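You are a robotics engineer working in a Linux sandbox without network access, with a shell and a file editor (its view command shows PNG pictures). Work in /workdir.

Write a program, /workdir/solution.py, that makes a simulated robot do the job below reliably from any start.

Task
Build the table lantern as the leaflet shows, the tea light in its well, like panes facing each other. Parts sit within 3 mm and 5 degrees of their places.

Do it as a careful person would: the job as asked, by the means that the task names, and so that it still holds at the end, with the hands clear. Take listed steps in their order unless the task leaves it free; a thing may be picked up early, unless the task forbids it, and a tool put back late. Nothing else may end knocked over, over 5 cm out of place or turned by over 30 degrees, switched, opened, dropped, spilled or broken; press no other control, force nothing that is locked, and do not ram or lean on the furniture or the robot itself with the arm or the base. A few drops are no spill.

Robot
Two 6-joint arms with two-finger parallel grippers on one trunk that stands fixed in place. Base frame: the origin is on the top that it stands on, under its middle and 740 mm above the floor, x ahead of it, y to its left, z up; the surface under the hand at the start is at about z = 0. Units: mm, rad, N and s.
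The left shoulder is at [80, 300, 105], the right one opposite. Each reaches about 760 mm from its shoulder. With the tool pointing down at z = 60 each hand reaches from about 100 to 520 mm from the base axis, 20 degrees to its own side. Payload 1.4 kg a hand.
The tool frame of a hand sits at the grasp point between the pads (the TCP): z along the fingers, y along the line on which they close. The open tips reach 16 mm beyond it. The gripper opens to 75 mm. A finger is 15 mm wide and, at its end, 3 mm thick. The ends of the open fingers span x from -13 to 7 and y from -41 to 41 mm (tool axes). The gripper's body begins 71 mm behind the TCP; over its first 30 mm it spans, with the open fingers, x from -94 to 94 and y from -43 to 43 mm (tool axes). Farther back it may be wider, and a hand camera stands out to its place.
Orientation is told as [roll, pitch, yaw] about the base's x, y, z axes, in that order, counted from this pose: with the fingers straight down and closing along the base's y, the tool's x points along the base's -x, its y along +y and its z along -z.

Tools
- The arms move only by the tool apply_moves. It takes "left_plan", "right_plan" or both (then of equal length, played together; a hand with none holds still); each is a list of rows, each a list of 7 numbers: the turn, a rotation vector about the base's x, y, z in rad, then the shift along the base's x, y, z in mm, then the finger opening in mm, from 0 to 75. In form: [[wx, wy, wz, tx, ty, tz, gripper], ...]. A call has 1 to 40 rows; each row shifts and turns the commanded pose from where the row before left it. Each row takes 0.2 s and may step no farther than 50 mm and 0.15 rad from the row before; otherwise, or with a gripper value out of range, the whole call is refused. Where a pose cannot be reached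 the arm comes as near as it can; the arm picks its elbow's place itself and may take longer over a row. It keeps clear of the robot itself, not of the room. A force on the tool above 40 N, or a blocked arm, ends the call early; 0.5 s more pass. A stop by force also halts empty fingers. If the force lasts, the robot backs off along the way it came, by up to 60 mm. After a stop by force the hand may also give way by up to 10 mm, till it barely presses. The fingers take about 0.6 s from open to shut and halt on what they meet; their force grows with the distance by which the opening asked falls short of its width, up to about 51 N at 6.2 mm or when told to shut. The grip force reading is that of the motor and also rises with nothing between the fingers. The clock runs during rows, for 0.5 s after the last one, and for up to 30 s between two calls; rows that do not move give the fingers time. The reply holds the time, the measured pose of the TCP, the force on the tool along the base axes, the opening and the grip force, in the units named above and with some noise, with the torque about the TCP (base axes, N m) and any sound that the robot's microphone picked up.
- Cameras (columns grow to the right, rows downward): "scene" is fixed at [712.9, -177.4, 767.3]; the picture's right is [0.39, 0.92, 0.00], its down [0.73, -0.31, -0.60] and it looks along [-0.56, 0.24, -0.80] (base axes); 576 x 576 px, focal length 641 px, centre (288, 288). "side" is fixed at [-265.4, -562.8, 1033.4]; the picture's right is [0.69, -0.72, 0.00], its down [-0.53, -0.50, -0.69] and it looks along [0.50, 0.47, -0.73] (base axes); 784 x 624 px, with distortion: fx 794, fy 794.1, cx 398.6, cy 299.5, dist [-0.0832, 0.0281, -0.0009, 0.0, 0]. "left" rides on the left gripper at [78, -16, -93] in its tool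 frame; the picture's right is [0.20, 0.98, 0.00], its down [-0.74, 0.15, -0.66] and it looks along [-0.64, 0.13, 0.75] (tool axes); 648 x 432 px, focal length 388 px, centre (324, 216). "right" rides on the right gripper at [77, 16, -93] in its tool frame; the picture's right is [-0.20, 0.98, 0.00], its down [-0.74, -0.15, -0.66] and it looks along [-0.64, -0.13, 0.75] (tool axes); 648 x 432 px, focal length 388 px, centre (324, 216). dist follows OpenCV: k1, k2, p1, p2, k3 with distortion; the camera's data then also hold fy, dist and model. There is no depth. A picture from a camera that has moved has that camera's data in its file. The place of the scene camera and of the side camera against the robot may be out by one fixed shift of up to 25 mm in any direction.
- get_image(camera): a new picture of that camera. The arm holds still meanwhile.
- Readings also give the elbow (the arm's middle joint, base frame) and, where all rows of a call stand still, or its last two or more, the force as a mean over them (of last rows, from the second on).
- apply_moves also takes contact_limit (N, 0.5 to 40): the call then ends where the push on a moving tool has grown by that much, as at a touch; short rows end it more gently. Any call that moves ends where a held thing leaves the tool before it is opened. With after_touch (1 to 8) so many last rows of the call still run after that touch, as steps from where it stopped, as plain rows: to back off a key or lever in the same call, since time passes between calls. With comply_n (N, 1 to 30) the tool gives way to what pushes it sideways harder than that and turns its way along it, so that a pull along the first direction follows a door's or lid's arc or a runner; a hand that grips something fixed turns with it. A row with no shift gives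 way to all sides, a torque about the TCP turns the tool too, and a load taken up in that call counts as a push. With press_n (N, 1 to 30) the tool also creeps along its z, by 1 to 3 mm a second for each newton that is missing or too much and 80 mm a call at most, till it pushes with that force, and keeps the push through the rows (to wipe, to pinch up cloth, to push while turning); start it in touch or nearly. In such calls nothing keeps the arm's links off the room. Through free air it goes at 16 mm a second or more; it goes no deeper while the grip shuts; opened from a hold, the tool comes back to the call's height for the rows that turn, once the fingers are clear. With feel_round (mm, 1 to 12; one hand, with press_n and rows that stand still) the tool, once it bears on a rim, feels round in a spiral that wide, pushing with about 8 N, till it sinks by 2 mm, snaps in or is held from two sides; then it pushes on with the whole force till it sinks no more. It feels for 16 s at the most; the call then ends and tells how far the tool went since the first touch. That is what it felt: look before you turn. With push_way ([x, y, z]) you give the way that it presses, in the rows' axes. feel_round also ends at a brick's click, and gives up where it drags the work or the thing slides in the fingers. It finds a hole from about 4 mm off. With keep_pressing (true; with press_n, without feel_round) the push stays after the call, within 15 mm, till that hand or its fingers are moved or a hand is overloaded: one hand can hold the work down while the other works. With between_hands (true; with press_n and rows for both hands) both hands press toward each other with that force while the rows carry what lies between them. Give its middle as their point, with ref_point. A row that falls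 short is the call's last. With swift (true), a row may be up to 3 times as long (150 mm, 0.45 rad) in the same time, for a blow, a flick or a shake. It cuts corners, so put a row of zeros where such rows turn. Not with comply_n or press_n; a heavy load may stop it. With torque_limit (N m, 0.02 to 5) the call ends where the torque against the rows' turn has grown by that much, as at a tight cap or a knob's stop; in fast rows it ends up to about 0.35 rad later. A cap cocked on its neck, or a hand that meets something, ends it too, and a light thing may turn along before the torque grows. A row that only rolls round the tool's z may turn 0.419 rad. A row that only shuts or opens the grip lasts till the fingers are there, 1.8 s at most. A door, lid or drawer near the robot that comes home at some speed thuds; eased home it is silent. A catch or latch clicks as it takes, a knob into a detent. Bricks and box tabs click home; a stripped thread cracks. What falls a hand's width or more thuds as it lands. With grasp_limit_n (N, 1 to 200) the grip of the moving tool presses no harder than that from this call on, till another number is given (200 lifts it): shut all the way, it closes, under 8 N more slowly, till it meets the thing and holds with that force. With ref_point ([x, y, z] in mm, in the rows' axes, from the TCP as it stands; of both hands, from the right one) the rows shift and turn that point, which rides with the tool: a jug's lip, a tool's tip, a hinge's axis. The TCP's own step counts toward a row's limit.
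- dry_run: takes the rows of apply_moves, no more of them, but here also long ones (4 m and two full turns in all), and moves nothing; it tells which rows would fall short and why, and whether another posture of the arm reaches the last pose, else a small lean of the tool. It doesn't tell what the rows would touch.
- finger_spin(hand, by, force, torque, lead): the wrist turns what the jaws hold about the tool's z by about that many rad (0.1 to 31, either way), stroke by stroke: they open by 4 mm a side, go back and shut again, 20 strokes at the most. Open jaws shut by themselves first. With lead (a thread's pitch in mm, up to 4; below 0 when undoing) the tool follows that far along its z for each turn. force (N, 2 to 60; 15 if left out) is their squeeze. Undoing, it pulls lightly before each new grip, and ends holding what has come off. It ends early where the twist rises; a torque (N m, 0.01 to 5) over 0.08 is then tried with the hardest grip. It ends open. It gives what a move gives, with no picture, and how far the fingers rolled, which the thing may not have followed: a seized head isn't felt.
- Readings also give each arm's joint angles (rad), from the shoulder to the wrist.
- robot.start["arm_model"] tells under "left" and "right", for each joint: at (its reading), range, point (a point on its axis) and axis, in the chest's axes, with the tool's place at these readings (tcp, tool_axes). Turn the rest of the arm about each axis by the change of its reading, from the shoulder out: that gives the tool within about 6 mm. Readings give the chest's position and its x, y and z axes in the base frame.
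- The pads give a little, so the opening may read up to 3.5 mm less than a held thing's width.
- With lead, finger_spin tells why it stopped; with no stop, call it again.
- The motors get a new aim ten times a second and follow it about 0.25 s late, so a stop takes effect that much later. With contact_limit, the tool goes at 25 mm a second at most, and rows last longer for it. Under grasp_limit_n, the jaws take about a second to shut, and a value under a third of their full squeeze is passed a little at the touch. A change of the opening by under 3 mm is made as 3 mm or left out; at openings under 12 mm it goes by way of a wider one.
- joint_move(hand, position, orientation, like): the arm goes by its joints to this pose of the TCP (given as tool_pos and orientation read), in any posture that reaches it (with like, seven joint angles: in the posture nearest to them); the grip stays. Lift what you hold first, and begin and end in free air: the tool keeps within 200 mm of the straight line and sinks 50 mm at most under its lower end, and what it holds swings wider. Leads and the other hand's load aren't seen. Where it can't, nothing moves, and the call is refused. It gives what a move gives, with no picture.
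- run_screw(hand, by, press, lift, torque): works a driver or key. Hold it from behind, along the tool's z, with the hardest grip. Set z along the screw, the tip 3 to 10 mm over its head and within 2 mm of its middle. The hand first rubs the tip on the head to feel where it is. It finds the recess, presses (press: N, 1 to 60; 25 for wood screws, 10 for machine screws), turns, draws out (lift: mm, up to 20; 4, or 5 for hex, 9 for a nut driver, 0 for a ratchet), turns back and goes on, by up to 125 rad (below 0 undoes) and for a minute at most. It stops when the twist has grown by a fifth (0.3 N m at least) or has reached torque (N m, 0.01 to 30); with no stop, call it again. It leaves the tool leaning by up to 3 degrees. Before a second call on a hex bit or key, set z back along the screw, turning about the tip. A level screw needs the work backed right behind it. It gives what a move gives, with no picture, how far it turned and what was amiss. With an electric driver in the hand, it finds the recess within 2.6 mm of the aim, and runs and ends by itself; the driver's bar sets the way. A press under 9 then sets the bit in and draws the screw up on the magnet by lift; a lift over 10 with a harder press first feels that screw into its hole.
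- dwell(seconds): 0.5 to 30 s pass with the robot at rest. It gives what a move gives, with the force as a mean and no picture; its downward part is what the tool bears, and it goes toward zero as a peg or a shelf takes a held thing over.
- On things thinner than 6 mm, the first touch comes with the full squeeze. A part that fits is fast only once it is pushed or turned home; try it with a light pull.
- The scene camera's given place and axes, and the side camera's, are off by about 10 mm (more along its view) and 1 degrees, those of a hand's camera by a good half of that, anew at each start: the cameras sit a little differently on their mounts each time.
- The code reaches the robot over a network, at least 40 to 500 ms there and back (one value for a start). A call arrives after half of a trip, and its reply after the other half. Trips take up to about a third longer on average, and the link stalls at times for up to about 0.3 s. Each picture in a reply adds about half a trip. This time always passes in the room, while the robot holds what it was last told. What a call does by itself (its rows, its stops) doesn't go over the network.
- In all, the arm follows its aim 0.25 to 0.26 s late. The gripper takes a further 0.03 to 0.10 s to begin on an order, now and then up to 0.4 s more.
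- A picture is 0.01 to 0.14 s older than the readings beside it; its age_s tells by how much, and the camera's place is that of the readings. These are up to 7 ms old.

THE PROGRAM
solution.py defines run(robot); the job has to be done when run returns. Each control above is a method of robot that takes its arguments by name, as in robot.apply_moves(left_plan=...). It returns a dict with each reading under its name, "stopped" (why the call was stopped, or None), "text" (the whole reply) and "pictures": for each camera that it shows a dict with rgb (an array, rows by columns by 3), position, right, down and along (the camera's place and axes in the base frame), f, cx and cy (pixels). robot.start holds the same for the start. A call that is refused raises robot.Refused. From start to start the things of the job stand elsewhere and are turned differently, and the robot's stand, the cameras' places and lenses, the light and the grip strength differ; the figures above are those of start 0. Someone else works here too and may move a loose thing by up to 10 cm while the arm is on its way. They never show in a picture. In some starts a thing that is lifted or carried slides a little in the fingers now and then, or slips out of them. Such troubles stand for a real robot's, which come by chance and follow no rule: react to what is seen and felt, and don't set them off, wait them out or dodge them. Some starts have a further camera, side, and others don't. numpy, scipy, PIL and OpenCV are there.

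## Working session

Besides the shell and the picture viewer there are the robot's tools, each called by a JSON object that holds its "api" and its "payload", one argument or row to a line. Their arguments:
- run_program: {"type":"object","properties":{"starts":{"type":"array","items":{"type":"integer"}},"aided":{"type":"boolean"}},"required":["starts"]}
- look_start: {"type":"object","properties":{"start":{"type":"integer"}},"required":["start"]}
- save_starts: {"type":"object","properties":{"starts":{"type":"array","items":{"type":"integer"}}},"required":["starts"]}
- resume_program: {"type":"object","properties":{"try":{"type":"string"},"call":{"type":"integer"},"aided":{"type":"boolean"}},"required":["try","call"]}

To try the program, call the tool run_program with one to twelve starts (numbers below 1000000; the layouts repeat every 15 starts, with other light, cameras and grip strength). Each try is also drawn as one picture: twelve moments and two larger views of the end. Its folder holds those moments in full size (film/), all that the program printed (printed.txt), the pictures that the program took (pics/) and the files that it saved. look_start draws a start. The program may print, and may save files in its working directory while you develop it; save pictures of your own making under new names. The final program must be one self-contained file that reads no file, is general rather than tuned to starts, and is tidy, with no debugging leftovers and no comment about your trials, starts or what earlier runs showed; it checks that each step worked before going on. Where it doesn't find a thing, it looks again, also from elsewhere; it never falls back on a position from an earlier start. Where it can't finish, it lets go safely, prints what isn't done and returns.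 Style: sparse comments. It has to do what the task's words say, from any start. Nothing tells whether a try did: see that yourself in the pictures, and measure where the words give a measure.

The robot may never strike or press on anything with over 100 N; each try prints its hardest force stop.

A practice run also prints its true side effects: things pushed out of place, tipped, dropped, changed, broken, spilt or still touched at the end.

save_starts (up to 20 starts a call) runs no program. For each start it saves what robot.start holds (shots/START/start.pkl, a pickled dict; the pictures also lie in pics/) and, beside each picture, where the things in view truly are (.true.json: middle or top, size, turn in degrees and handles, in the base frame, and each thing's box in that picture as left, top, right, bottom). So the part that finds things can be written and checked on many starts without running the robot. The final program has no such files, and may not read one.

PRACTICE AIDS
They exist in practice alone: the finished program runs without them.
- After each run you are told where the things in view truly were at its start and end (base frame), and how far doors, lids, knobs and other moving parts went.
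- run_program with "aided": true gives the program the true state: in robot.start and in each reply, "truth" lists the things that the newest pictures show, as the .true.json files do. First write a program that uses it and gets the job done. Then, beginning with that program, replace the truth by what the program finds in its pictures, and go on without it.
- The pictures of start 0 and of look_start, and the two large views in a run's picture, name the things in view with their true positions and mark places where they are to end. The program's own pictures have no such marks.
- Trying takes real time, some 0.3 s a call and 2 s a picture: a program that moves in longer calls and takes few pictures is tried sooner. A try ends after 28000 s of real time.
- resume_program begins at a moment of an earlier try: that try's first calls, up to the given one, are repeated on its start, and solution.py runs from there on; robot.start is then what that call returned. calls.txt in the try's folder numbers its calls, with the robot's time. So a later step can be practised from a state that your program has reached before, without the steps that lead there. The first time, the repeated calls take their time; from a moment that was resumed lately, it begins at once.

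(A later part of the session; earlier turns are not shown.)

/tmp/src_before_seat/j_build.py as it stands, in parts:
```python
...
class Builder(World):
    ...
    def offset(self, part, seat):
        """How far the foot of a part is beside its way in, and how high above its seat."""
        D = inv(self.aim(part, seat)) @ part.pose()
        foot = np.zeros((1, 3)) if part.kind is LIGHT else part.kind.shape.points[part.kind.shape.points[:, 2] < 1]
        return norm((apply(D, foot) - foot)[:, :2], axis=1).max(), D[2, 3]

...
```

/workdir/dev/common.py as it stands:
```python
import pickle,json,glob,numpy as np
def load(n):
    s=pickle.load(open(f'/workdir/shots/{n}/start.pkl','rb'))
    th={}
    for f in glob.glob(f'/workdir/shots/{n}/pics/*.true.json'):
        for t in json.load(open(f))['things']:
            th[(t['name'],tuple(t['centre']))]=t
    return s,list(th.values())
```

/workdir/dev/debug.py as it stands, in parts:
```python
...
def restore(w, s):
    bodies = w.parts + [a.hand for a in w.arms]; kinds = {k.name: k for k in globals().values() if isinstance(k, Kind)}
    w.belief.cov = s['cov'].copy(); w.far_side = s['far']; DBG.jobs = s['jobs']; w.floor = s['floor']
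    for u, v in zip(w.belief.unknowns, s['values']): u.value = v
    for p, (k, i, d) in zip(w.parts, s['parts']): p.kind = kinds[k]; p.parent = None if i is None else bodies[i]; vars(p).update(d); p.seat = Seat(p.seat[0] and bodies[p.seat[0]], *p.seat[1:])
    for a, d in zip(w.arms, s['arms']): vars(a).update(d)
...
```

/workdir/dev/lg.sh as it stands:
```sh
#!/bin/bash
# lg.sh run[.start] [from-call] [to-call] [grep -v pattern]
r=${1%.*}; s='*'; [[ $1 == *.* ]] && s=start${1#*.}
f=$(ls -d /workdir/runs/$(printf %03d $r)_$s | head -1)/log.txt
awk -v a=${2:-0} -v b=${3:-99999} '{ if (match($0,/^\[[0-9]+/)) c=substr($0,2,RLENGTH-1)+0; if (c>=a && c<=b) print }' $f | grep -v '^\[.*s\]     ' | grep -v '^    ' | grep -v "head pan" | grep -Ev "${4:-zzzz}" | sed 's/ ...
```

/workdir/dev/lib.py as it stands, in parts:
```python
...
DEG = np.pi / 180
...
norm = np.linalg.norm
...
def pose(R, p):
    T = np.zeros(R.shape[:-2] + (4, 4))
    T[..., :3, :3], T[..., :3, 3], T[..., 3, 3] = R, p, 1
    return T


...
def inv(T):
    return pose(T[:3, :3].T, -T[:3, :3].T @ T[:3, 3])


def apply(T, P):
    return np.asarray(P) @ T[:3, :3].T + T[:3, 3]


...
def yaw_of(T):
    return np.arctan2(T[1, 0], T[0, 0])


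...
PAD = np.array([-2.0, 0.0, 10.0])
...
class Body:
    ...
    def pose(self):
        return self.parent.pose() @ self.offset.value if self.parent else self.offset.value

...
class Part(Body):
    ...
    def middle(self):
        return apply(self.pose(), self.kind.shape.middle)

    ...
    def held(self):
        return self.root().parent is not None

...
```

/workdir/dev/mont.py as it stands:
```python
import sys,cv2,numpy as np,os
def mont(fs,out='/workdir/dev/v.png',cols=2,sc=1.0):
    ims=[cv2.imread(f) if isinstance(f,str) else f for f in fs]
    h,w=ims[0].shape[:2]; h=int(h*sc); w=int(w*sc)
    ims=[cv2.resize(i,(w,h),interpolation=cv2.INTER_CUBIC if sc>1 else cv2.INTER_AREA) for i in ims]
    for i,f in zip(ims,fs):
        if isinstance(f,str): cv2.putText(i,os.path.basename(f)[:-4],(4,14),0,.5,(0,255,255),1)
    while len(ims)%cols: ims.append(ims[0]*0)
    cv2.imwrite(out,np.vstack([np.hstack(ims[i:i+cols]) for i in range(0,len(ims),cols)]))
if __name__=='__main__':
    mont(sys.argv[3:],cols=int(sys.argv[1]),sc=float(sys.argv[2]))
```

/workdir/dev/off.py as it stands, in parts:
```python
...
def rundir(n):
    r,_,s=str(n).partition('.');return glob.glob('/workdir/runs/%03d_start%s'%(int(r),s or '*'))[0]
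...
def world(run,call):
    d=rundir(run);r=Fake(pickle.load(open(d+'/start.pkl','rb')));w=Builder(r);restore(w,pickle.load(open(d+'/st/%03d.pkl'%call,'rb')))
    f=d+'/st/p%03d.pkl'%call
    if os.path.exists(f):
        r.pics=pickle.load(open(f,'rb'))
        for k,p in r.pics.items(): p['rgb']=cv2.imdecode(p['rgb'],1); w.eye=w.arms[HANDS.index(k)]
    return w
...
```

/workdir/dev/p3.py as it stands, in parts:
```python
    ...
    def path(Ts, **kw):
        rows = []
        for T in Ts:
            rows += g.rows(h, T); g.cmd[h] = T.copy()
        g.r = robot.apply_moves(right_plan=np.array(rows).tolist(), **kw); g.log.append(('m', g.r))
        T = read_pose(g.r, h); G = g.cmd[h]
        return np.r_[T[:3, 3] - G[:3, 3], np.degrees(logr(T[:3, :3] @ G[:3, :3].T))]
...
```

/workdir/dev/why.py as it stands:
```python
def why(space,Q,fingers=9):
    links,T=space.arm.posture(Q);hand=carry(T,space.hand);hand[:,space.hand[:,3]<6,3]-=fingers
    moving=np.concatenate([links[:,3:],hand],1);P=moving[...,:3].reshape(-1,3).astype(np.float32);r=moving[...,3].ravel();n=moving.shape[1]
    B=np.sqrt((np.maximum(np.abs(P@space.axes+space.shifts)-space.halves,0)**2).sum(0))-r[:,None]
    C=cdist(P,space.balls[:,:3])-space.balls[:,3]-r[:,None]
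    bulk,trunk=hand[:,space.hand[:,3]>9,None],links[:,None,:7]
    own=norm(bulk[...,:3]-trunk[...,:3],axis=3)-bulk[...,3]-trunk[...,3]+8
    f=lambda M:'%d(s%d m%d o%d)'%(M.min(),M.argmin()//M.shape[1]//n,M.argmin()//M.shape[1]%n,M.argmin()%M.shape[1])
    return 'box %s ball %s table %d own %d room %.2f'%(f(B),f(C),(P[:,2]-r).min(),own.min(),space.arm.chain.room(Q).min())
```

View /workdir/dev/v.png

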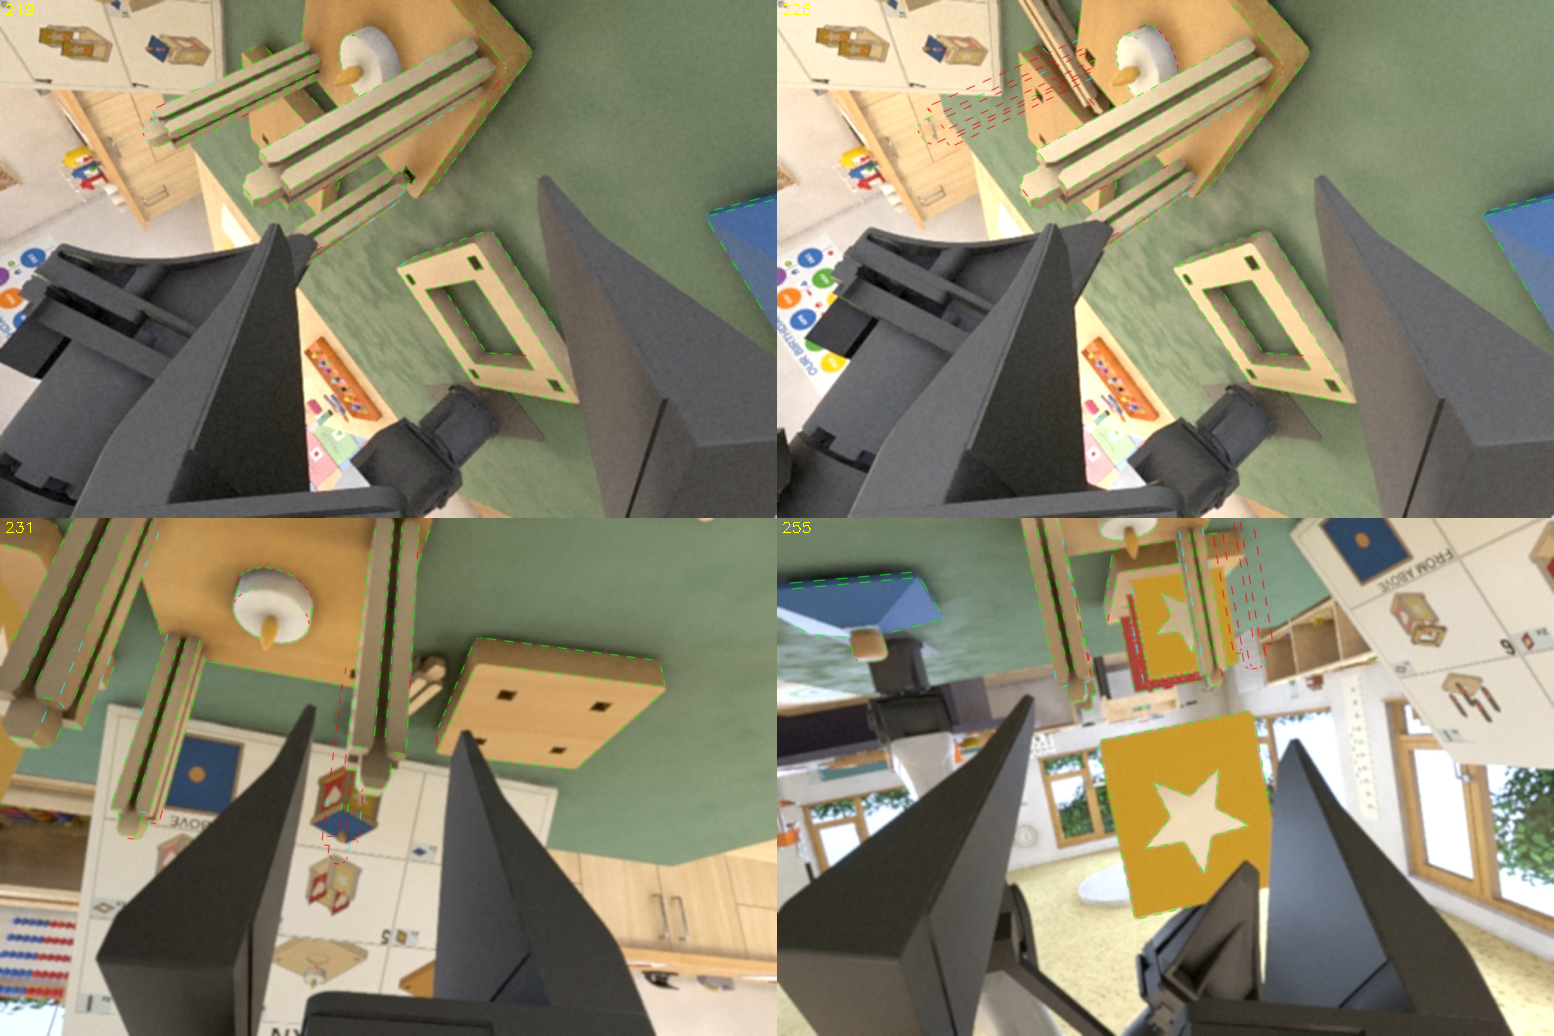

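```bash
cd /workdir/dev && W=190 N=62 ./lg.sh 33.33 280 365 'travel' | cut -c1-190
```

```text
[280 445s] look left roof 0.77/23; star p 0.85/27; post 0.81/33; !post 0.04/29 LOST: post
[281 445s] look right post 0.83/119; post 0.63/49; star p 0.86/11; !post 0.18/6 LOST: post
[281 445s] hold: pad [26.8 -0 97.1] up in tool [-54.5 -0.2]
[281 445s] INSERTED [0.5 0.1] low 0
[283 450s] fingers right 26 -> 26.3 0.0 moved [0.3 0.2 0.2]
[284 453s] glide right z 143.1 err [-1.9 0.8 -5 ] [-0.4 0.1 0.1] lead [-2 -13 -10 6 1 -2] F [0.6, -0.2, -2.7] gap 26.3
[285 453s] look right pane h 0.93/9; post 0.86/90; post 0.65/34; star p 0.87/20; !post 0.21/6 LOST: post
[286 453s] look left roof 0.81/22; post 0.64/8; post 0.81/33; star p 0.80/29; !post 0.03/29 LOST: post
[286 453s] DELIVERED star pane [0 0 0 0.2 0.4 0.2] 
[291 472s] look left top fr 0.85/25; base 0.85/13; post h 0.92/28; tea li 0.91/13; post 0.68/22; post 0.63/15; star p 0.76/16; post 0.81/38 
[291 472s] CHOOSE post left pad [-0 3 44] lean 13 seat [52 52 9] rt 0.2
[292 476s] fingers left 42 -> 42.2 0.1 moved [-0.4 -0.4 0.2]
[294 479s] look left post h 0.94/30; post 0.89/48; star p 0.77/14 
[296 482s] look left post h 0.94/22; post 0.93/52; star p 0.83/22 
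[297 484s] glide left z 37.7 err [-0.7 -0.5 2.1] [-0.2 -0.3 0.1] lead [5 22 -3 -0 3 8] F [0.2, -0.4, 0.9] gap 42.2
[298 484s] look left base 0.95/13; post h 0.90/32; post 0.93/63; star p 0.74/13 
[299 487s] glide left z 17.0 err [-1.5 1.3 -2.6] [0.5 0.5 -0.1] lead [6 16 2 -7 7 5] F [-2.7, 0.9, 0.9] gap 42.2
[300 488s] glide left z 16.8 err [0.1 0.2 -2.9] [0.2 0.3 -0 ] lead [2 -15 -1 -6 6 -4] F [-0.5, 1.1, -2.0] gap 42.2
[301 489s] glide left z 21.9 err [0.9 -0.2 2.2] [-0.2 -0.4 0.1] lead [2 -8 2 5 2 -2] F [4.3, -2.4, -0.1] gap 42.2
[302 490s] glide left z 20.9 err [0.3 0.3 1.3] [-0.1 -0.3 0.1] lead [-0 11 -2 8 2 3] F [-0.2, -0.1, 0.9] gap 42.2
[303 491s] glide left z 20.5 err [-1.8 0.1 0.8] [0.2 0.4 -0.1] lead [-1 11 1 -4 1 1] F [-3.6, 2.1, -0.9] gap 42.2
[305 494s] fingers left 0.0 -> 17.4 31.9 moved [0.1 -0 0 ]
[306 496s] glide left z 52.8 err [-0.4 0.3 -4.7] [0.3 0.5 -0 ] lead [-0 -17 -3 4 1 0] F [1.5, 0.3, -1.1] gap 17.4
[307 496s] look left post h 0.92/29; post 0.81/60; star p 0.85/12 
[307 496s] hold: pad [-0.2 3 45.7] up in tool [75.3 -0.4]
[307 496s] HANDOVER [-0.55 -0.43 1.85 0.35 -0.08 -1.47] [0 0 104]
[309 505s] look left post 0.63/60 
[309 505s] hold: pad [-0.1 3.8 46.4] up in tool [75.8 -0.3]
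[310 507s] fingers right 42 -> 42.2 0.0 moved [-0.1 -0.2 0.1]
[312 513s] look right !post 0.49/7 
[314 516s] look right post 0.88/43 
[315 518s] glide right z 299.0 err [-1.5 -1.1 -2.3] [-0 0.5 0.5] lead [8 7 -12 11 13 -17] F [-1.4, -1.8, -1.1] gap 42.2
[316 518s] look right post 0.83/53 
[317 521s] glide right z 302.0 err [-0.4 1.7 -2.5] [-0.1 -0 0.2] lead [4 -2 -13 16 11 -11] F [-3.8, -4.8, -0.8] gap 42.2
[318 522s] glide right z 301.8 err [-0.6 1.7 -2.7] [0 0.4 0.2] lead [-2 -12 -14 18 8 -3] F [1.1, 1.4, -2.6] gap 42.2
[319 523s] glide right z 304.7 err [-0.4 -0.5 0.3] [0.1 0.1 0.2] lead [-1 -11 -11 15 3 -10] F [-2.3, -0.2, -1.7] gap 42.2
[321 526s] fingers right 0.0 -> 17.4 35.0 moved [0.4 -0.4 -0.2]
[322 527s] fingers left 42 -> 42.2 0.1 moved [-1.1 -0.4 1.2]
[323 530s] glide left z 331.1 err [-0.4 0.5 4.9] [-0.4 -0.8 0.1] lead [3 -3 7 10 0 -9] F [1.9, 1.3, -0.7] gap 42.2
[324 530s] look right post 0.79/55 
[324 530s] hold: pad [0.1 -0.4 104.6] up in tool [-35.6 0.4]
[327 542s] look right post 0.87/51; post 0.81/6; star p 0.74/9 
[329 546s] look right post 0.80/31; post 0.84/85; star p 0.89/15 
[330 548s] fingers left 75.0 -> 75.1 0.0 moved [-0.3 0.3 0.4]
[332 555s] look left top fr 0.66/22; roof 0.69/27; post h 0.98/33; pane h 0.71/7; base 0.88/31; post 0.79/50; post 0.87/11; star p 0.67/39 chi25 [0 -0.2 0 -1.2 0.4 0.5]; star p 0.74/11 
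[333 555s] look right post 0.80/31; post 0.85/85; star p 0.90/17 
[334 558s] glide right z 129.7 err [1.4 3.1 -3.5] [0.4 -0.3 -0.3] lead [3 9 -3 15 -7 -1] F [-3.1, -6.8, -1.1] gap 17.4
[335 558s] look left top fr 0.65/22; roof 0.69/27; post h 0.97/33; pane h 0.71/7; base 0.86/26; post 0.79/49; post 0.86/11; star p 0.69/38; star p 0.77/11 
[336 558s] look right post h 0.94/12; post 0.86/28; post 0.85/105; post 0.80/13; star p 0.69/23 chi43 [-0.2 0.2 0.7 -0.1 0.9 0.2] 
[336 558s] hold: pad [0.1 -1.2 104.7] up in tool [-35.1 0.4]
[337 560s] glide right z 129.9 err [1.1 1.8 -3.3] [0.2 -0.4 -0.3] lead [-2 -8 -18 28 -13 -8] F [0.2, 1.2, 0.1] gap 17.4
[338 561s] glide right z 134.0 err [0.3 0.9 0.8] [0 -0.3 -0.2] lead [-4 -11 -3 8 -18 -12] F [2.3, 3.8, -0.5] gap 17.4
[339 561s] look left top fr 0.64/22; roof 0.70/27; post h 0.97/33; pane h 0.71/7; base 0.86/30; post 0.76/50; star p 0.70/48; star p 0.74/12; !post 0.52/12 
[340 561s] look right post h 0.95/11; post 0.86/29; post 0.84/106; star p 0.83/25; !post 0.02/8 
[340 561s] hold: pad [0.1 -1.5 104.7] up in tool [-35.1 0.4]
[341 564s] glide right z 132.4 err [1.6 0.6 -0.9] [0.1 -0.4 -0.4] lead [-2 -6 -5 19 -19 -2] F [1.5, 1.4, -0.5] gap 17.4
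[342 565s] glide right z 132.2 err [1.4 0.1 -1.1] [0 -0.4 -0.3] lead [-3 -5 -12 20 -19 -6] F [1.1, -0.7, -0.5] gap 17.4
[343 566s] glide right z 133.6 err [1.2 0.3 0.3] [0.1 -0.4 -0.3] lead [-1 -2 -12 16 -18 -8] F [3.2, 5.4, 1.5] gap 17.4
[344 567s] glide right z 133.5 err [1.4 0.4 0.2] [0.1 -0.4 -0.3] lead [-1 -2 -10 15 -18 -11] F [0.2, -1.8, -0.1] gap 17.4
[345 568s] glide right z 135.5 err [0.8 0.1 2.3] [-0.1 -0.3 0.2] lead [1 -2 8 6 -16 -5] F [1.9, 1.7, 0.8] gap 17.4
[346 569s] glide right z 129.1 err [1.4 1.1 -1.5] [0.2 -0.4 -0.1] lead [-1 -6 -1 12 -17 2] F [2.5, 3.9, 1.9] gap 17.4
[347 570s] glide right z 128.6 err [1 1 4.4] [0.3 -0.4 0 ] lead [1 -7 19 -9 -16 -1] F [3.1, 5.5, 3.6] gap 17.4
```

```bash
cd /workdir/dev && python3 mont.py 2 0.6 ../runs/033_start42/ov/{010,022,024,089}.jpg
```

```text
(no output)
```

View /workdir/dev/v.png

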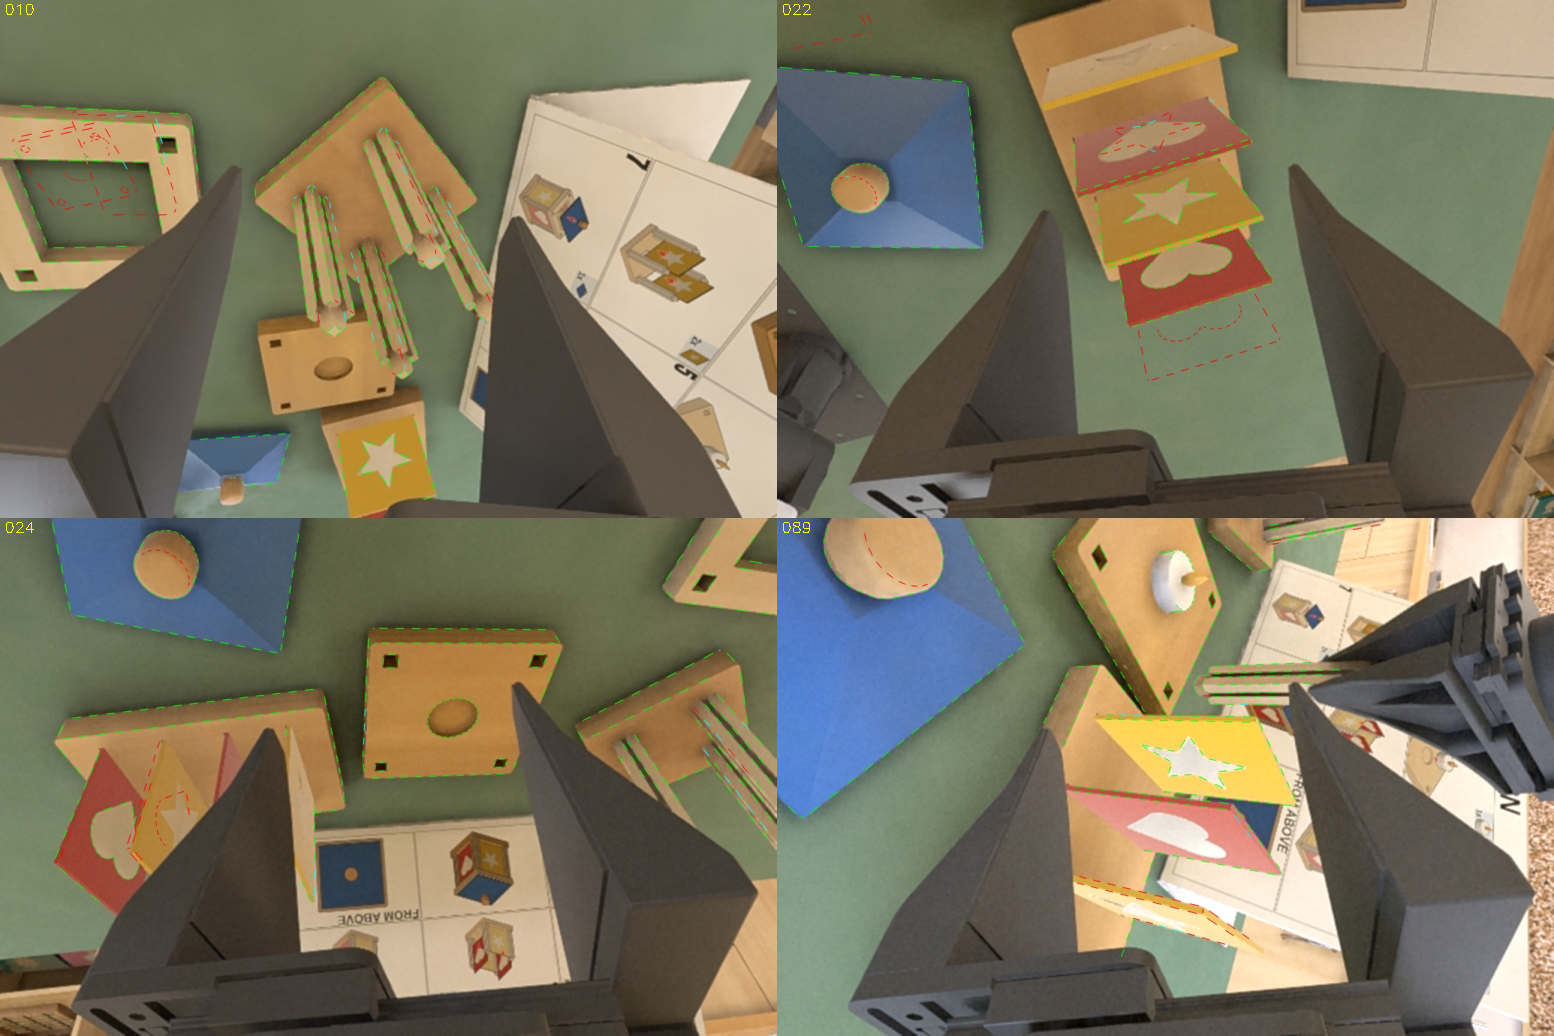

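```bash
cd /workdir/dev && W=250 N=14 ./lg.sh 33.32 88 112 'glide|fingers|travel'; echo; W=200 N=26 ./lg.sh 33.38 408 445 'travel|glide'; echo;  W=200 N=26 ./lg.sh 33.41 274 300 'travel|glide'
```

```text
[88 140s] look left post h 0.98/15; post 0.57/10; post 0.62/76; post 0.86/51; post 0.73/75 
[93 147s] look left post h 0.98/12; post 0.66/76; post 0.64/56; post 0.86/51 
[93 147s] hold: pad [0.5 0 88.3] up in tool [-24.6 -0.2]
[95 152s] look right roof 0.85/9; post h 0.91/21; pane h 0.85/17; base 0.93/64; post 0.67/44; tea li 0.82/8; post 0.76/8; post 0.80/64; post 0.81/57; star p 0.66/14; heart 0.86/14; star p 0.82/7 
[96 152s] look left pane h 0.97/29; base 0.99/24; post 0.62/67; heart 0.94/10; star p 0.85/15; heart 0.96/16; star p 0.86/43 
[96 152s] FAILED in deliver something isn't where it was
[97 154s] RECOVER post held []
[99 158s] look right base 0.90/53; post h 0.88/12; pane h 0.86/7; post 0.65/34; tea li 0.89/14; post 0.72/25; post 0.78/53; post 0.82/56 
[102 164s] look left pane h 0.97/30; base 0.99/21; post 0.61/66; heart 0.98/13; star p 0.88/15; heart 0.96/16; star p 0.89/44 
[104 167s] look left pane h 0.96/22; post 0.70/79; heart 0.97/10; star p 0.85/12; heart 0.92/16; star p 0.89/42 
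[104 167s] FAILED in deliver something isn't where it was
[105 169s] RECOVER post held []
[107 174s] look right base 0.95/14; post h 0.82/7; pane h 0.93/17; post 0.86/29; post 0.77/23; post 0.78/29; post 0.84/48; heart 0.89/12; star p 0.61/28 
[109 179s] look left pane h 0.96/22; post 0.71/76; heart 0.96/10; star p 0.89/12; heart 0.93/16; star p 0.90/42 

[414 555s] look left roof 0.84/10; heart 0.62/14; post 0.60/8; post 0.88/44; heart 0.74/29; !post 0.45/8; !post 0.37/8 
[415 555s] look right pane h 0.97/7; star p 0.72/8; !post 0.53/40 
[415 555s] hold: pad [28.3 0 88.9] up in tool [-48.4 -0.1]
[415 555s] INSERTED [1.1 0.6] low 0
[417 558s] fingers right 26 -> 26.2 0.1 moved [-0.1 0.1 0.1]
[419 560s] look right pane h 0.97/15; post 0.58/10; star p 0.76/16; !post 0.52/31 
[420 560s] look left roof 0.83/12; post 0.57/9; post 0.87/44; heart 0.76/29; heart 0.83/19; !post 0.48/8; !post 0.39/8 
[420 560s] DELIVERED heart pane [-11.8 0.1 0.3 0.7 -12.5 2 ] 
[423 575s] look left base 0.87/23; post h 0.96/20; pane h 0.94/31; post 0.71/25; post 0.87/14; heart 0.68/19; star p 0.71/27; star p 0.86/27; heart 0.64/13; !post 0.48/16; !post 0.45/12 
[426 588s] fingers right 75.0 -> 75.0 0.1 moved [-0.3 1 0.2]
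[427 588s] look right top fr 0.88/48; roof 0.71/36; base 0.89/16; pane h 0.99/18; post 0.80/31; post 0.85/36; post 0.76/8; post 0.61/9; heart 0.78/23; heart 0.72/39 chi83 [7 -0.2 -0 0.7 10.2 4.4] 
[427 588s] FAILED in fill the heart pane isn't seated
[427 588s] RECOVER heart pane []
[430 600s] look left top fr 0.96/18; base 0.88/23; pane h 0.78/13; tea li 0.93/9; post 0.56/20; post 0.58/16; heart 0.70/25; star p 0.77/27; star p 0.83/10; heart 0.75/16; !post 0.46/11 
[430 600s] CHOOSE top frame right pad [0 53 10] lean 19 seat [0 0 130] rt 0.2
[432 607s] fingers right 50 -> 51.0 0.1 moved [-0.3 -0.3 0 ]
[434 612s] look right post h 0.97/7; top fr 0.91/88; !post 0.53/9 
[436 615s] look right top fr 0.92/109 
[438 617s] look right top fr 0.92/116 
[445 624s] fingers right 0.0 -> 25.4 49.4 moved [-0.4 -0.8 0.1]

[279 475s] look right post h 0.90/7; pane h 0.97/15; base 0.87/20; star p 0.84/33; tea li 0.95/11; post 0.73/26; post 0.75/30; post 0.78/38 chi29 [-2.6 -2.2 -0.3 0.3 -0.1 0 ] 
[280 475s] look left post 0.80/69; heart 0.82/8; heart 0.70/11; star p 0.94/11; !post 0.09/50 
[280 475s] hold: pad [15.8 0 95.7] up in tool [-59.9 0 ]
[280 475s] INSERTED [1.6 8.7] low 10
[282 480s] fingers left 26 -> 26.1 0.1 moved [0.1 0 0 ]
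[284 482s] look left pane h 0.81/6; post 0.86/48; post 0.58/8; heart 0.80/11; heart 0.62/9; star p 0.96/9; !post 0.26/40 
[285 482s] look right base 0.88/21; post h 0.90/10; pane h 0.97/15; tea li 0.95/11; post 0.72/26; post 0.77/30; post 0.87/39; star p 0.82/50 
[285 482s] DELIVERED star pane [-0.2 -0.6 0.2 1.8 -0.9 5.2] 
[288 495s] fingers left 75.0 -> 75.0 0.0 moved [-0.5 -0.5 0.1]
[289 495s] look left top fr 0.89/22; base 0.81/38; pane h 0.90/21; tea li 0.92/13; post 0.86/32; post 0.61/14; post 0.73/32; post 0.89/31; heart 0.83/22; heart 0.77/12; star p 0.89/25; star p 0.78/14;
[292 509s] look right top fr 0.91/19; base 0.91/25; post h 0.93/23; tea li 0.89/12; post 0.92/20; post 0.84/27; post 0.63/12; post 0.87/30; star p 0.73/14 
[292 509s] FAILED in fill the star pane isn't seated
[292 509s] RECOVER star pane []
[295 524s] look left top fr 0.89/30; roof 0.71/22; base 0.81/41; pane h 0.93/16; tea li 0.93/13; post 0.88/37; post 0.66/19; post 0.75/14; post 0.90/18; star p 0.77/15; star p 0.71/15 
[298 539s] look right top fr 0.93/37; base 0.91/40; post h 0.88/23; tea li 0.92/13; post 0.93/12; post 0.80/19; post 0.62/27; post 0.83/37; star p 0.85/20 
[298 539s] CHOOSE star pane left pad [27 0 81] lean 49 seat [0 -52 20] rt 0.2
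[300 550s] fingers left 26 -> 27.3 0.0 moved [0 0 0]
```

```bash
cd /workdir/dev && cat > /tmp/ms.py <<'E'
import pickle,glob,collections
for d in sorted(glob.glob('/workdir/runs/02[67]_start*')+glob.glob('/workdir/runs/033_start*')):
    mx=collections.defaultdict(int)
    for f in sorted(glob.glob(d+'/st/[0-9]*.pkl')):
        try: s=pickle.load(open(f,'rb'))
        except Exception as e: continue
        for i,(k,_,v) in enumerate(s['parts']):
            if v.get('done') and v['misses']>0 and v['misses']>mx.get(k,(0,))[0]: mx[k]=(v['misses'],f[-7:-4])
    print(d[-11:],dict(mx))
E
python3 /tmp/ms.py | grep -v '{}' | head -40; du -sh /workdir/runs; df -h /workdir | tail -1
```

```text
026_start10 {'post': (1, '455')}
026_start12 {'post': (1, '298')}
/026_start9 {'post': (1, '498')}
027_start21 {'post': (1, '458')}
027_start23 {'heart pane': (1, '459')}
027_start24 {'post': (1, '432')}
027_start25 {'post': (1, '348')}
027_start29 {'post': (1, '463')}
027_start30 {'post': (1, '381')}
027_start31 {'post': (1, '454')}
033_start33 {'post': (6, '263')}
033_start34 {'post': (2, '492')}
033_start35 {'post': (1, '452')}
033_start37 {'post': (1, '477')}
033_start41 {'post': (2, '285')}
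033_start42 {'star pane': (6, '249'), 'post': (6, '794')}
14G	/workdir/runs
/dev/vda        252G   15G   67G  19% /
```

```bash
cd /workdir/dev && python3 mont.py 3 0.45 ../runs/033_start32/ov/{095,096,104}.jpg ../runs/033_start38/ov/{419,420,423}.jpg ../runs/033_start41/ov/{279,280,285}.jpg; cat > /tmp/b.py <<'E'
exec(open('/workdir/dev/off.py').read())
for c in (93,95,96,99,102,104,107,109,111):
    try: w=world('33.32',c)
    except Exception: continue
    print(c,w.base.middle().round(1),round(yaw_of(w.base.pose())/DEG,1),[apply(inv(p.offset.value),PAD).round(1) for p in w.parts if p.held()],[(np.arcsin(p.offset.value[:2,2])/DEG).round(1) for p in w.parts if p.held()])
E
python3 /tmp/b.py; W=160 ./lg.sh 33.41 262 284 'look|travel'
```

```text
93 [337.4  13.    9.4] -158.3 [array([ 0.7,  0. , 88.8])] [array([-25.,  -0.])]
95 [337.4  13.    9.4] -158.3 [array([ 0.5,  0. , 88.3])] [array([-24.6,  -0.2])]
96 [337.3  12.9   9.4] -158.3 [array([ -0.1,  -0.7, 104.8])] [array([-24.8,   0. ])]
99 [337.2  12.8   9.4] -158.3 [array([  1.6,   0.2, 102.7])] [array([-24.8,  -0.2])]
102 [337.2  12.8   9.4] -158.3 [array([  0.2,   0. , 103. ])] [array([-24.7,  -0.2])]
104 [337.2  12.8   9.4] -158.3 [array([  0.3,   0.1, 103. ])] [array([-24.7,  -0.2])]
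107 [337.2  12.7   9.4] -158.3 [array([ 0.8,  0.1, 88.9])] [array([-23.9,  -0.3])]
109 [337.2  12.7   9.4] -158.3 [array([-0., -0., 89.])] [array([-24.5,  -0.2])]
111 [337.2  12.7   9.4] -158.3 [array([ 0.1, -0. , 88.7])] [array([-24.7,  -0.2])]
[262 452s] hold: pad [15.6 -0 95.5] up in tool [-59.9 0 ]
[263 454s] glide left z 232.9 err [1.5 -0.2 -2.2] [0.2 0.4 0.2] lead [-2 -15 -5 -5 -2 0] F [-0.5, 0.5, -2.4] gap 2.1
[264 456s] glide left z 237.0 err [-0.2 -0.1 1.9] [-0.1 -0.2 0.1] lead [-3 -12 4 -3 3 6] F [6.9, -0.5, 3.3] gap 2.1
[266 456s] hold: pad [15.6 -0 95.7] up in tool [-60.1 0 ]
[267 459s] glide left z 231.5 err [-0.6 0.2 0.2] [0.3 0.2 0.1] lead [0 -12 7 -9 9 8] F [3.5, 0.3, 2.1] gap 2.1
[268 460s] glide left z 226.9 err [-0.8 -1.6 0.4] [-0.3 0.1 -0.4] lead [-1 -15 9 -10 0 5] F [4.1, -0.5, 2.4] gap 2.1
[269 461s] glide left z 221.6 err [-1.5 0.3 -0.2] [-0.1 -0.1 0.1] lead [3 -5 -5 -0 -2 1] F [2.2, -0.8, 1.2] gap 2.1
[270 462s] glide left z 217.6 err [-1.1 0.7 1 ] [-0 0 0.2] lead [3 12 -1 -3 -0 7] F [2.4, -0.4, 1.9] gap 2.1
[271 464s] glide left z 211.8 err [-0.7 0.9 -0.8] [0.1 0.1 0.1] lead [-1 16 -5 -1 4 6] F [1.0, 0.5, 2.3] gap 2.1
[272 466s] glide left z 196.0 err [-0.7 -0.3 2.2] [0.2 0.2 -0.2] lead [-1 -11 20 -24 2 -2] F [2.7, -0.3, 1.8] gap 2.1
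[273 468s] glide left z 178.4 err [-1.9 -0.3 0.4] [0.1 0.1 -0.1] lead [-0 -8 8 -13 1 -2] F [3.8, -0.3, 1.1] gap 2.1
[274 470s] glide left z 161.8 err [-0.6 0.6 1.4] [0.1 0.2 -0.2] lead [2 5 17 -27 -2 -4] F [-1.4, -0.1, 1.6] gap 2.1
[275 472s] glide left z 144.6 err [-0.9 1.4 0.2] [0.1 -0.2 0 ] lead [-1 13 3 -10 -2 -8] F [1.0, 0.0, 1.3] gap 2.1
[276 473s] glide left z 134.0 err [0.6 0.3 -1.8] [0.1 0.4 -0 ] lead [-3 5 8 -16 1 -11] F [-2.8, 0.5, -0.2] gap 2.1
[277 474s] glide left z 129.2 err [-0.3 -0.1 0.2] [-0.1 0.2 0.1] lead [-3 -5 6 -8 -3 -5] F [4.0, -0.4, 1.1] gap 2.1
[278 475s] glide left z 125.6 err [-0.8 -0.6 -1.3] [-0.2 -0.2 -0.3] lead [-3 6 -1 -1 -7 -2] F [-5.8, 0.5, -1.8] gap 2.1
[280 475s] hold: pad [15.8 0 95.7] up in tool [-59.9 0 ]
[280 475s] INSERTED [1.6 8.7] low 10
[282 480s] fingers left 26 -> 26.1 0.1 moved [0.1 0 0 ]
[283 482s] glide left z 147.1 err [-1.7 -0.4 -2.8] [0.2 0.7 -0.1] lead [3 -11 -5 -2 3 4] F [0.2, -1.6, -2.2] gap 26.1
```

View /workdir/dev/v.png

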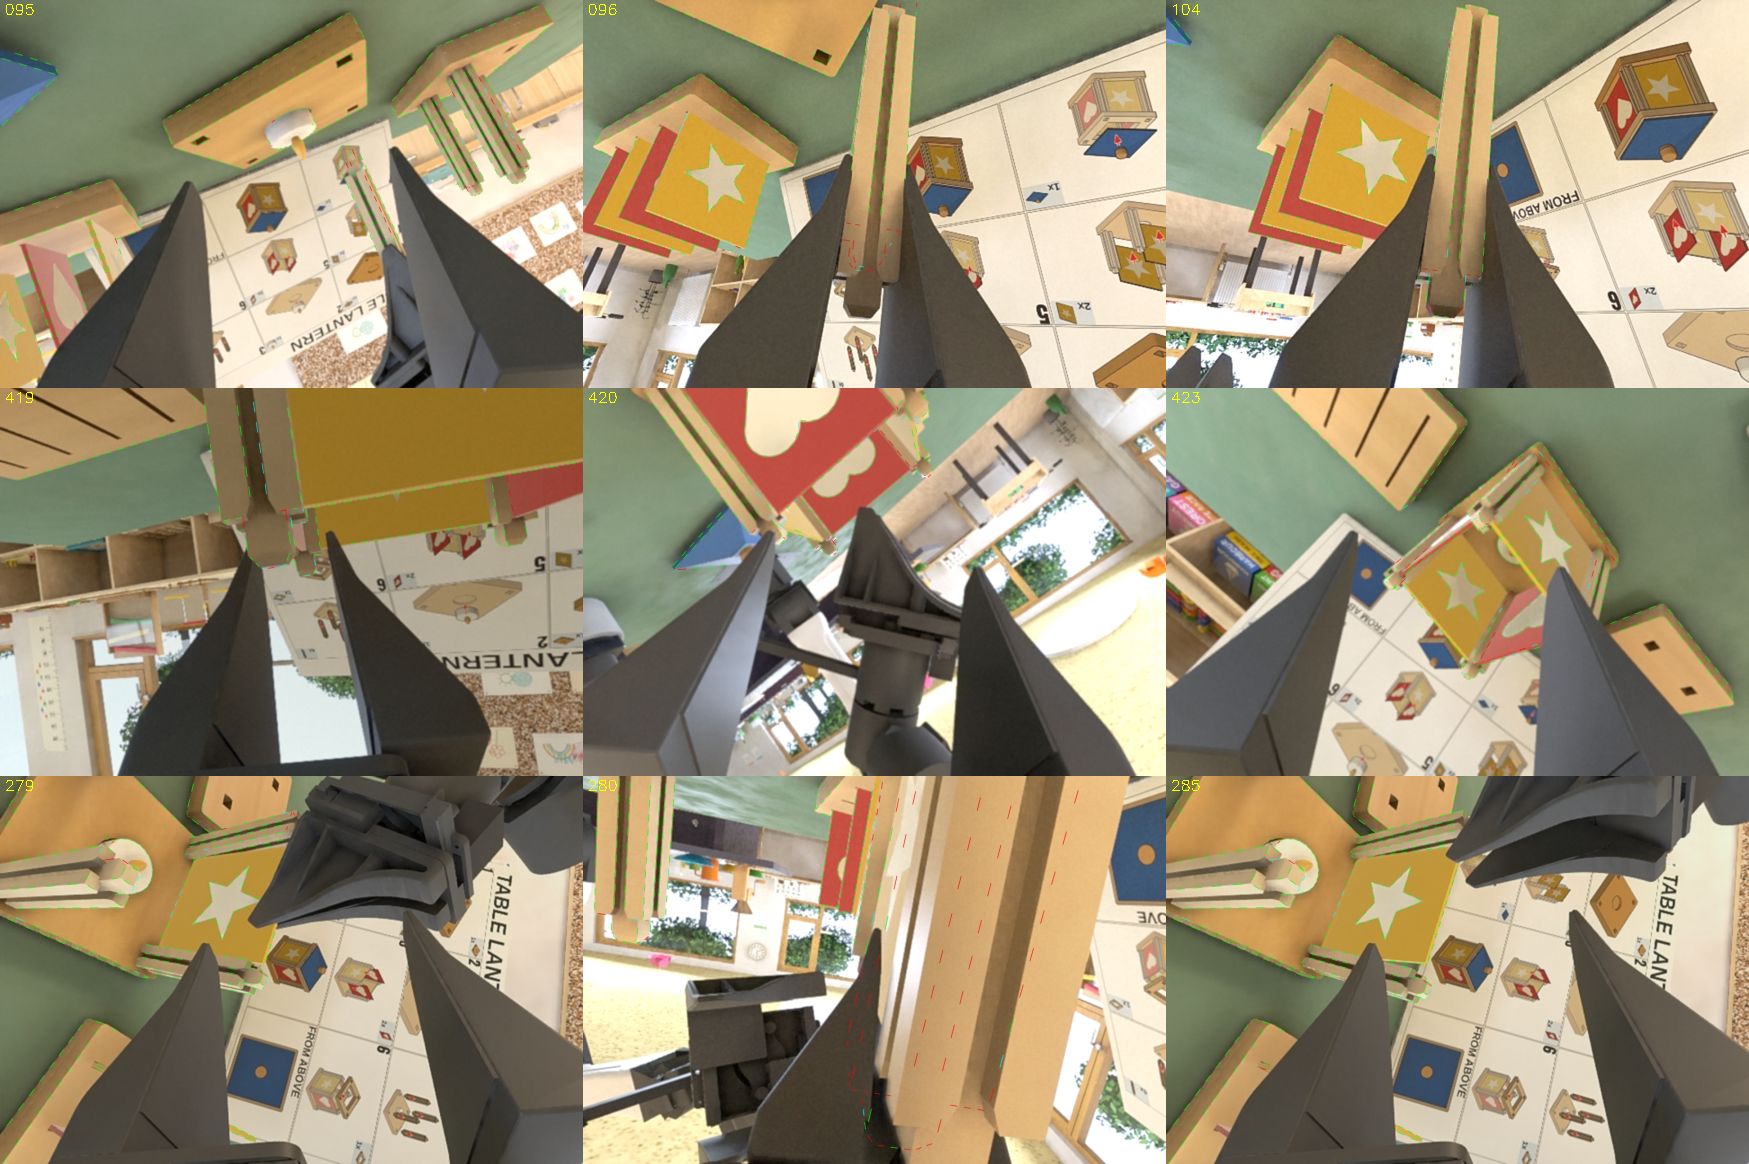

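```bash
cd /workdir/dev && cat > /tmp/b.py <<'E'
import pickle,glob,sys,numpy as np
exec(open('/workdir/dev/off.py').read())
run=sys.argv[1];last=None
d=rundir(run);w=None
for f in sorted(glob.glob(d+'/st/[0-9]*.pkl'),key=lambda f:int(os.path.basename(f)[:-4])):
    c=int(os.path.basename(f)[:-4])
    if w is None: w=world(run,c)
    restore(w,pickle.load(open(f,'rb')))
    m=np.r_[w.base.middle(),yaw_of(w.base.pose())/DEG]
    if last is None or norm(m-last)>1.2: print(c,m.round(1));last=m
E
python3 /tmp/b.py 33.32
```

```text
8 [   0.     0.  -488.9    0. ]
12 [ 338.2   11.7    8.9 -158. ]
14 [ 336.4   12.4    8.9 -157.9]
19 [ 338.1   14.2    8.9 -157.7]
23 [ 336.7   12.4    9.  -158.2]
25 [ 337.5   13.8    9.  -158.1]
109 [ 337.2   12.7    9.4 -158.3]
538 [ 335.     3.     9.7 -154.3]
```

```bash
cd /workdir/dev && W=190 N=40 ./lg.sh 33.32 512 548 'look' | cut -c1-170; ls ../runs/033_start32/ov | awk -F. '$1>515 && $1<550' | xargs
```

```text
[512 729s] fingers right 26 -> 26.2 0.1 moved [-0.2 0.1 -0 ]
[513 732s] glide right z 143.4 err [-1.3 -0.1 -1.6] [-0.5 0.6 0.1] lead [-3 -10 -0 -6 -4 -3] F [1.3, 2.8, -1.4] gap 26.2
[515 732s] DELIVERED heart pane [-0.6 0.1 -0.3 -0.1 0.2 0.3] 
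[515 732s] CHOOSE top frame right pad [53 -0 10] lean 19 seat [0 0 130] rt 0.1
[516 739s] travel left [350 418 242] q [0.39 0.04 1.08 1.64 -0.02 -0.09] lead [5 9 -6 7 7 6] rt 4.4 dt 7.3
[517 740s] fingers right 50 -> 50.4 0.1 moved [-0.3 0.1 1.5]
[518 744s] travel right [220 74 148] q [1.33 0.39 1.34 1.06 -0.06 -0.17] lead [5 6 1 -4 5 5] rt 2.0 dt 3.3
[520 746s] travel right [163 100 71] q [1.33 0.39 1.34 1.06 -0.06 -0.18] lead [4 8 10 -10 9 9] rt 1.4 dt 2.8
[522 749s] glide right z 36.1 err [-0.1 0.2 2.3] [0.7 -0.1 -0.1] lead [5 18 -1 1 12 6] F [-0.1, -1.9, 0.9] gap 50.4
[524 751s] glide right z 17.9 err [0.1 -1.3 -0.7] [-0.4 -0.3 -0 ] lead [3 13 -0 -7 4 2] F [0.1, -3.2, 1.6] gap 50.4
[525 752s] glide right z 18.9 err [-0.4 -0.3 0.3] [-0.2 -0.3 -0 ] lead [-2 -6 0 -12 -9 -1] F [-0.1, -2.5, -2.3] gap 50.4
[527 755s] fingers right 0.0 -> 25.5 49.7 moved [0.1 -0.1 -0.1]
[528 757s] glide right z 42.4 err [-0.9 -3.1 -8.9] [-1.3 0.3 0 ] lead [-1 -21 -14 5 -2 -0] F [0.7, 0.1, -3.6] gap 25.5
[529 757s] hold: pad [53.1 -1 9.9] up in tool [-18.6 -0.3]
[530 758s] glide right z 51.3 err [-0.2 0.1 0.9] [0.4 -0.1 0.1] lead [2 -13 -20 13 -1 3] F [1.6, 4.5, -2.5] gap 25.5
[531 758s] hold: pad [53 -1 9.9] up in tool [-18.6 -0.3]
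[532 763s] travel right [292 35 171] q [0.75 0.35 0.94 1.54 0.11 0.31] lead [-8 -13 -5 -2 10 -4] rt 8.6 dt 4.8
[534 767s] travel right [353 -39 174] q [0.75 0.34 0.96 1.53 0.12 0.31] lead [-9 -11 2 1 -15 4] rt 5.8 dt 3.4
[536 771s] travel left [305 109 211] q [-0.15 0 1.64 1.28 1.1 -0.5 ] lead [-0 -8 5 7 9 5] rt 5.1 dt 4.8
[539 774s] glide right z 162.1 err [0 -1.9 0.4] [-0.2 0.4 -0.3] lead [-1 -15 10 -15 -9 -4] F [2.1, 3.3, 1.8] gap 25.5
[541 774s] hold: pad [53 -1 10] up in tool [-18.6 -0.3]
[542 776s] glide right z 162.1 err [1.3 -2.9 0.3] [-0.2 0 -0.4] lead [4 -15 11 -15 -1 -3] F [3.0, 3.8, 0.2] gap 25.5
[543 777s] glide right z 161.0 err [-0.1 -0.8 -0.8] [-0.2 0.1 -0.1] lead [5 -6 7 -11 -3 -2] F [-2.4, -2.9, -3.0] gap 25.5
[545 777s] hold: pad [53 -1 10] up in tool [-18.6 -0.3]
[546 779s] glide right z 162.0 err [0.1 -0.2 0.3] [-0.1 -0.1 -0.1] lead [2 -6 -1 -11 -6 -2] F [-1.5, -2.5, -3.8] gap 25.5
[547 780s] glide right z 156.8 err [0.7 0.4 -0.2] [-0.1 -0.1 -0 ] lead [1 -9 5 -9 -9 -4] F [2.5, 3.3, 1.1] gap 25.5
[548 782s] glide right z 149.7 err [-0.2 -0.5 -2 ] [-0.3 0.2 -0 ] lead [-1 -11 0 -8 -11 -2] F [3.3, 3.8, 1.8] gap 25.5
519.jpg 521.jpg 523.jpg 529.jpg 531.jpg 533.jpg 535.jpg 537.jpg 538.jpg 540.jpg 541.jpg 544.jpg 545.jpg
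```

```bash
cd /workdir/dev && W=260 N=40 ./lg.sh 33.32 531 538 'glide|travel'; python3 mont.py 2 0.55 ../runs/033_start32/ov/{531,533,535,537}.jpg; grep -n "^53[2-4]" ../runs/033_start32/calls.txt | cut -c1-300
```

```text
[531 758s] look right post h 0.95/30; top fr 0.90/121 
[531 758s] hold: pad [53 -1 9.9] up in tool [-18.6 -0.3]
[533 763s] look right post h 0.94/15; top fr 0.73/121; post 0.59/15; heart 0.62/22 chi33 [-0.4 -0.3 0.1 -0.5 0.6 -1.2]; star p 0.74/23; !heart 0.00/15 
[535 767s] look right pane h 0.95/14; top fr 0.70/121; heart 0.79/26; !post 0.51/10 
[537 771s] look left top fr 0.75/110; base 0.82/26; post 0.85/19; post 0.88/31; star p 0.84/41; !star p 0.21/12 
[538 771s] look right pane h 0.95/14; top fr 0.70/121; post 0.74/9; heart 0.83/24 
532:532 763.2 s apply_moves
533:533 763.4 s get_image
534:534 766.6 s apply_moves
```

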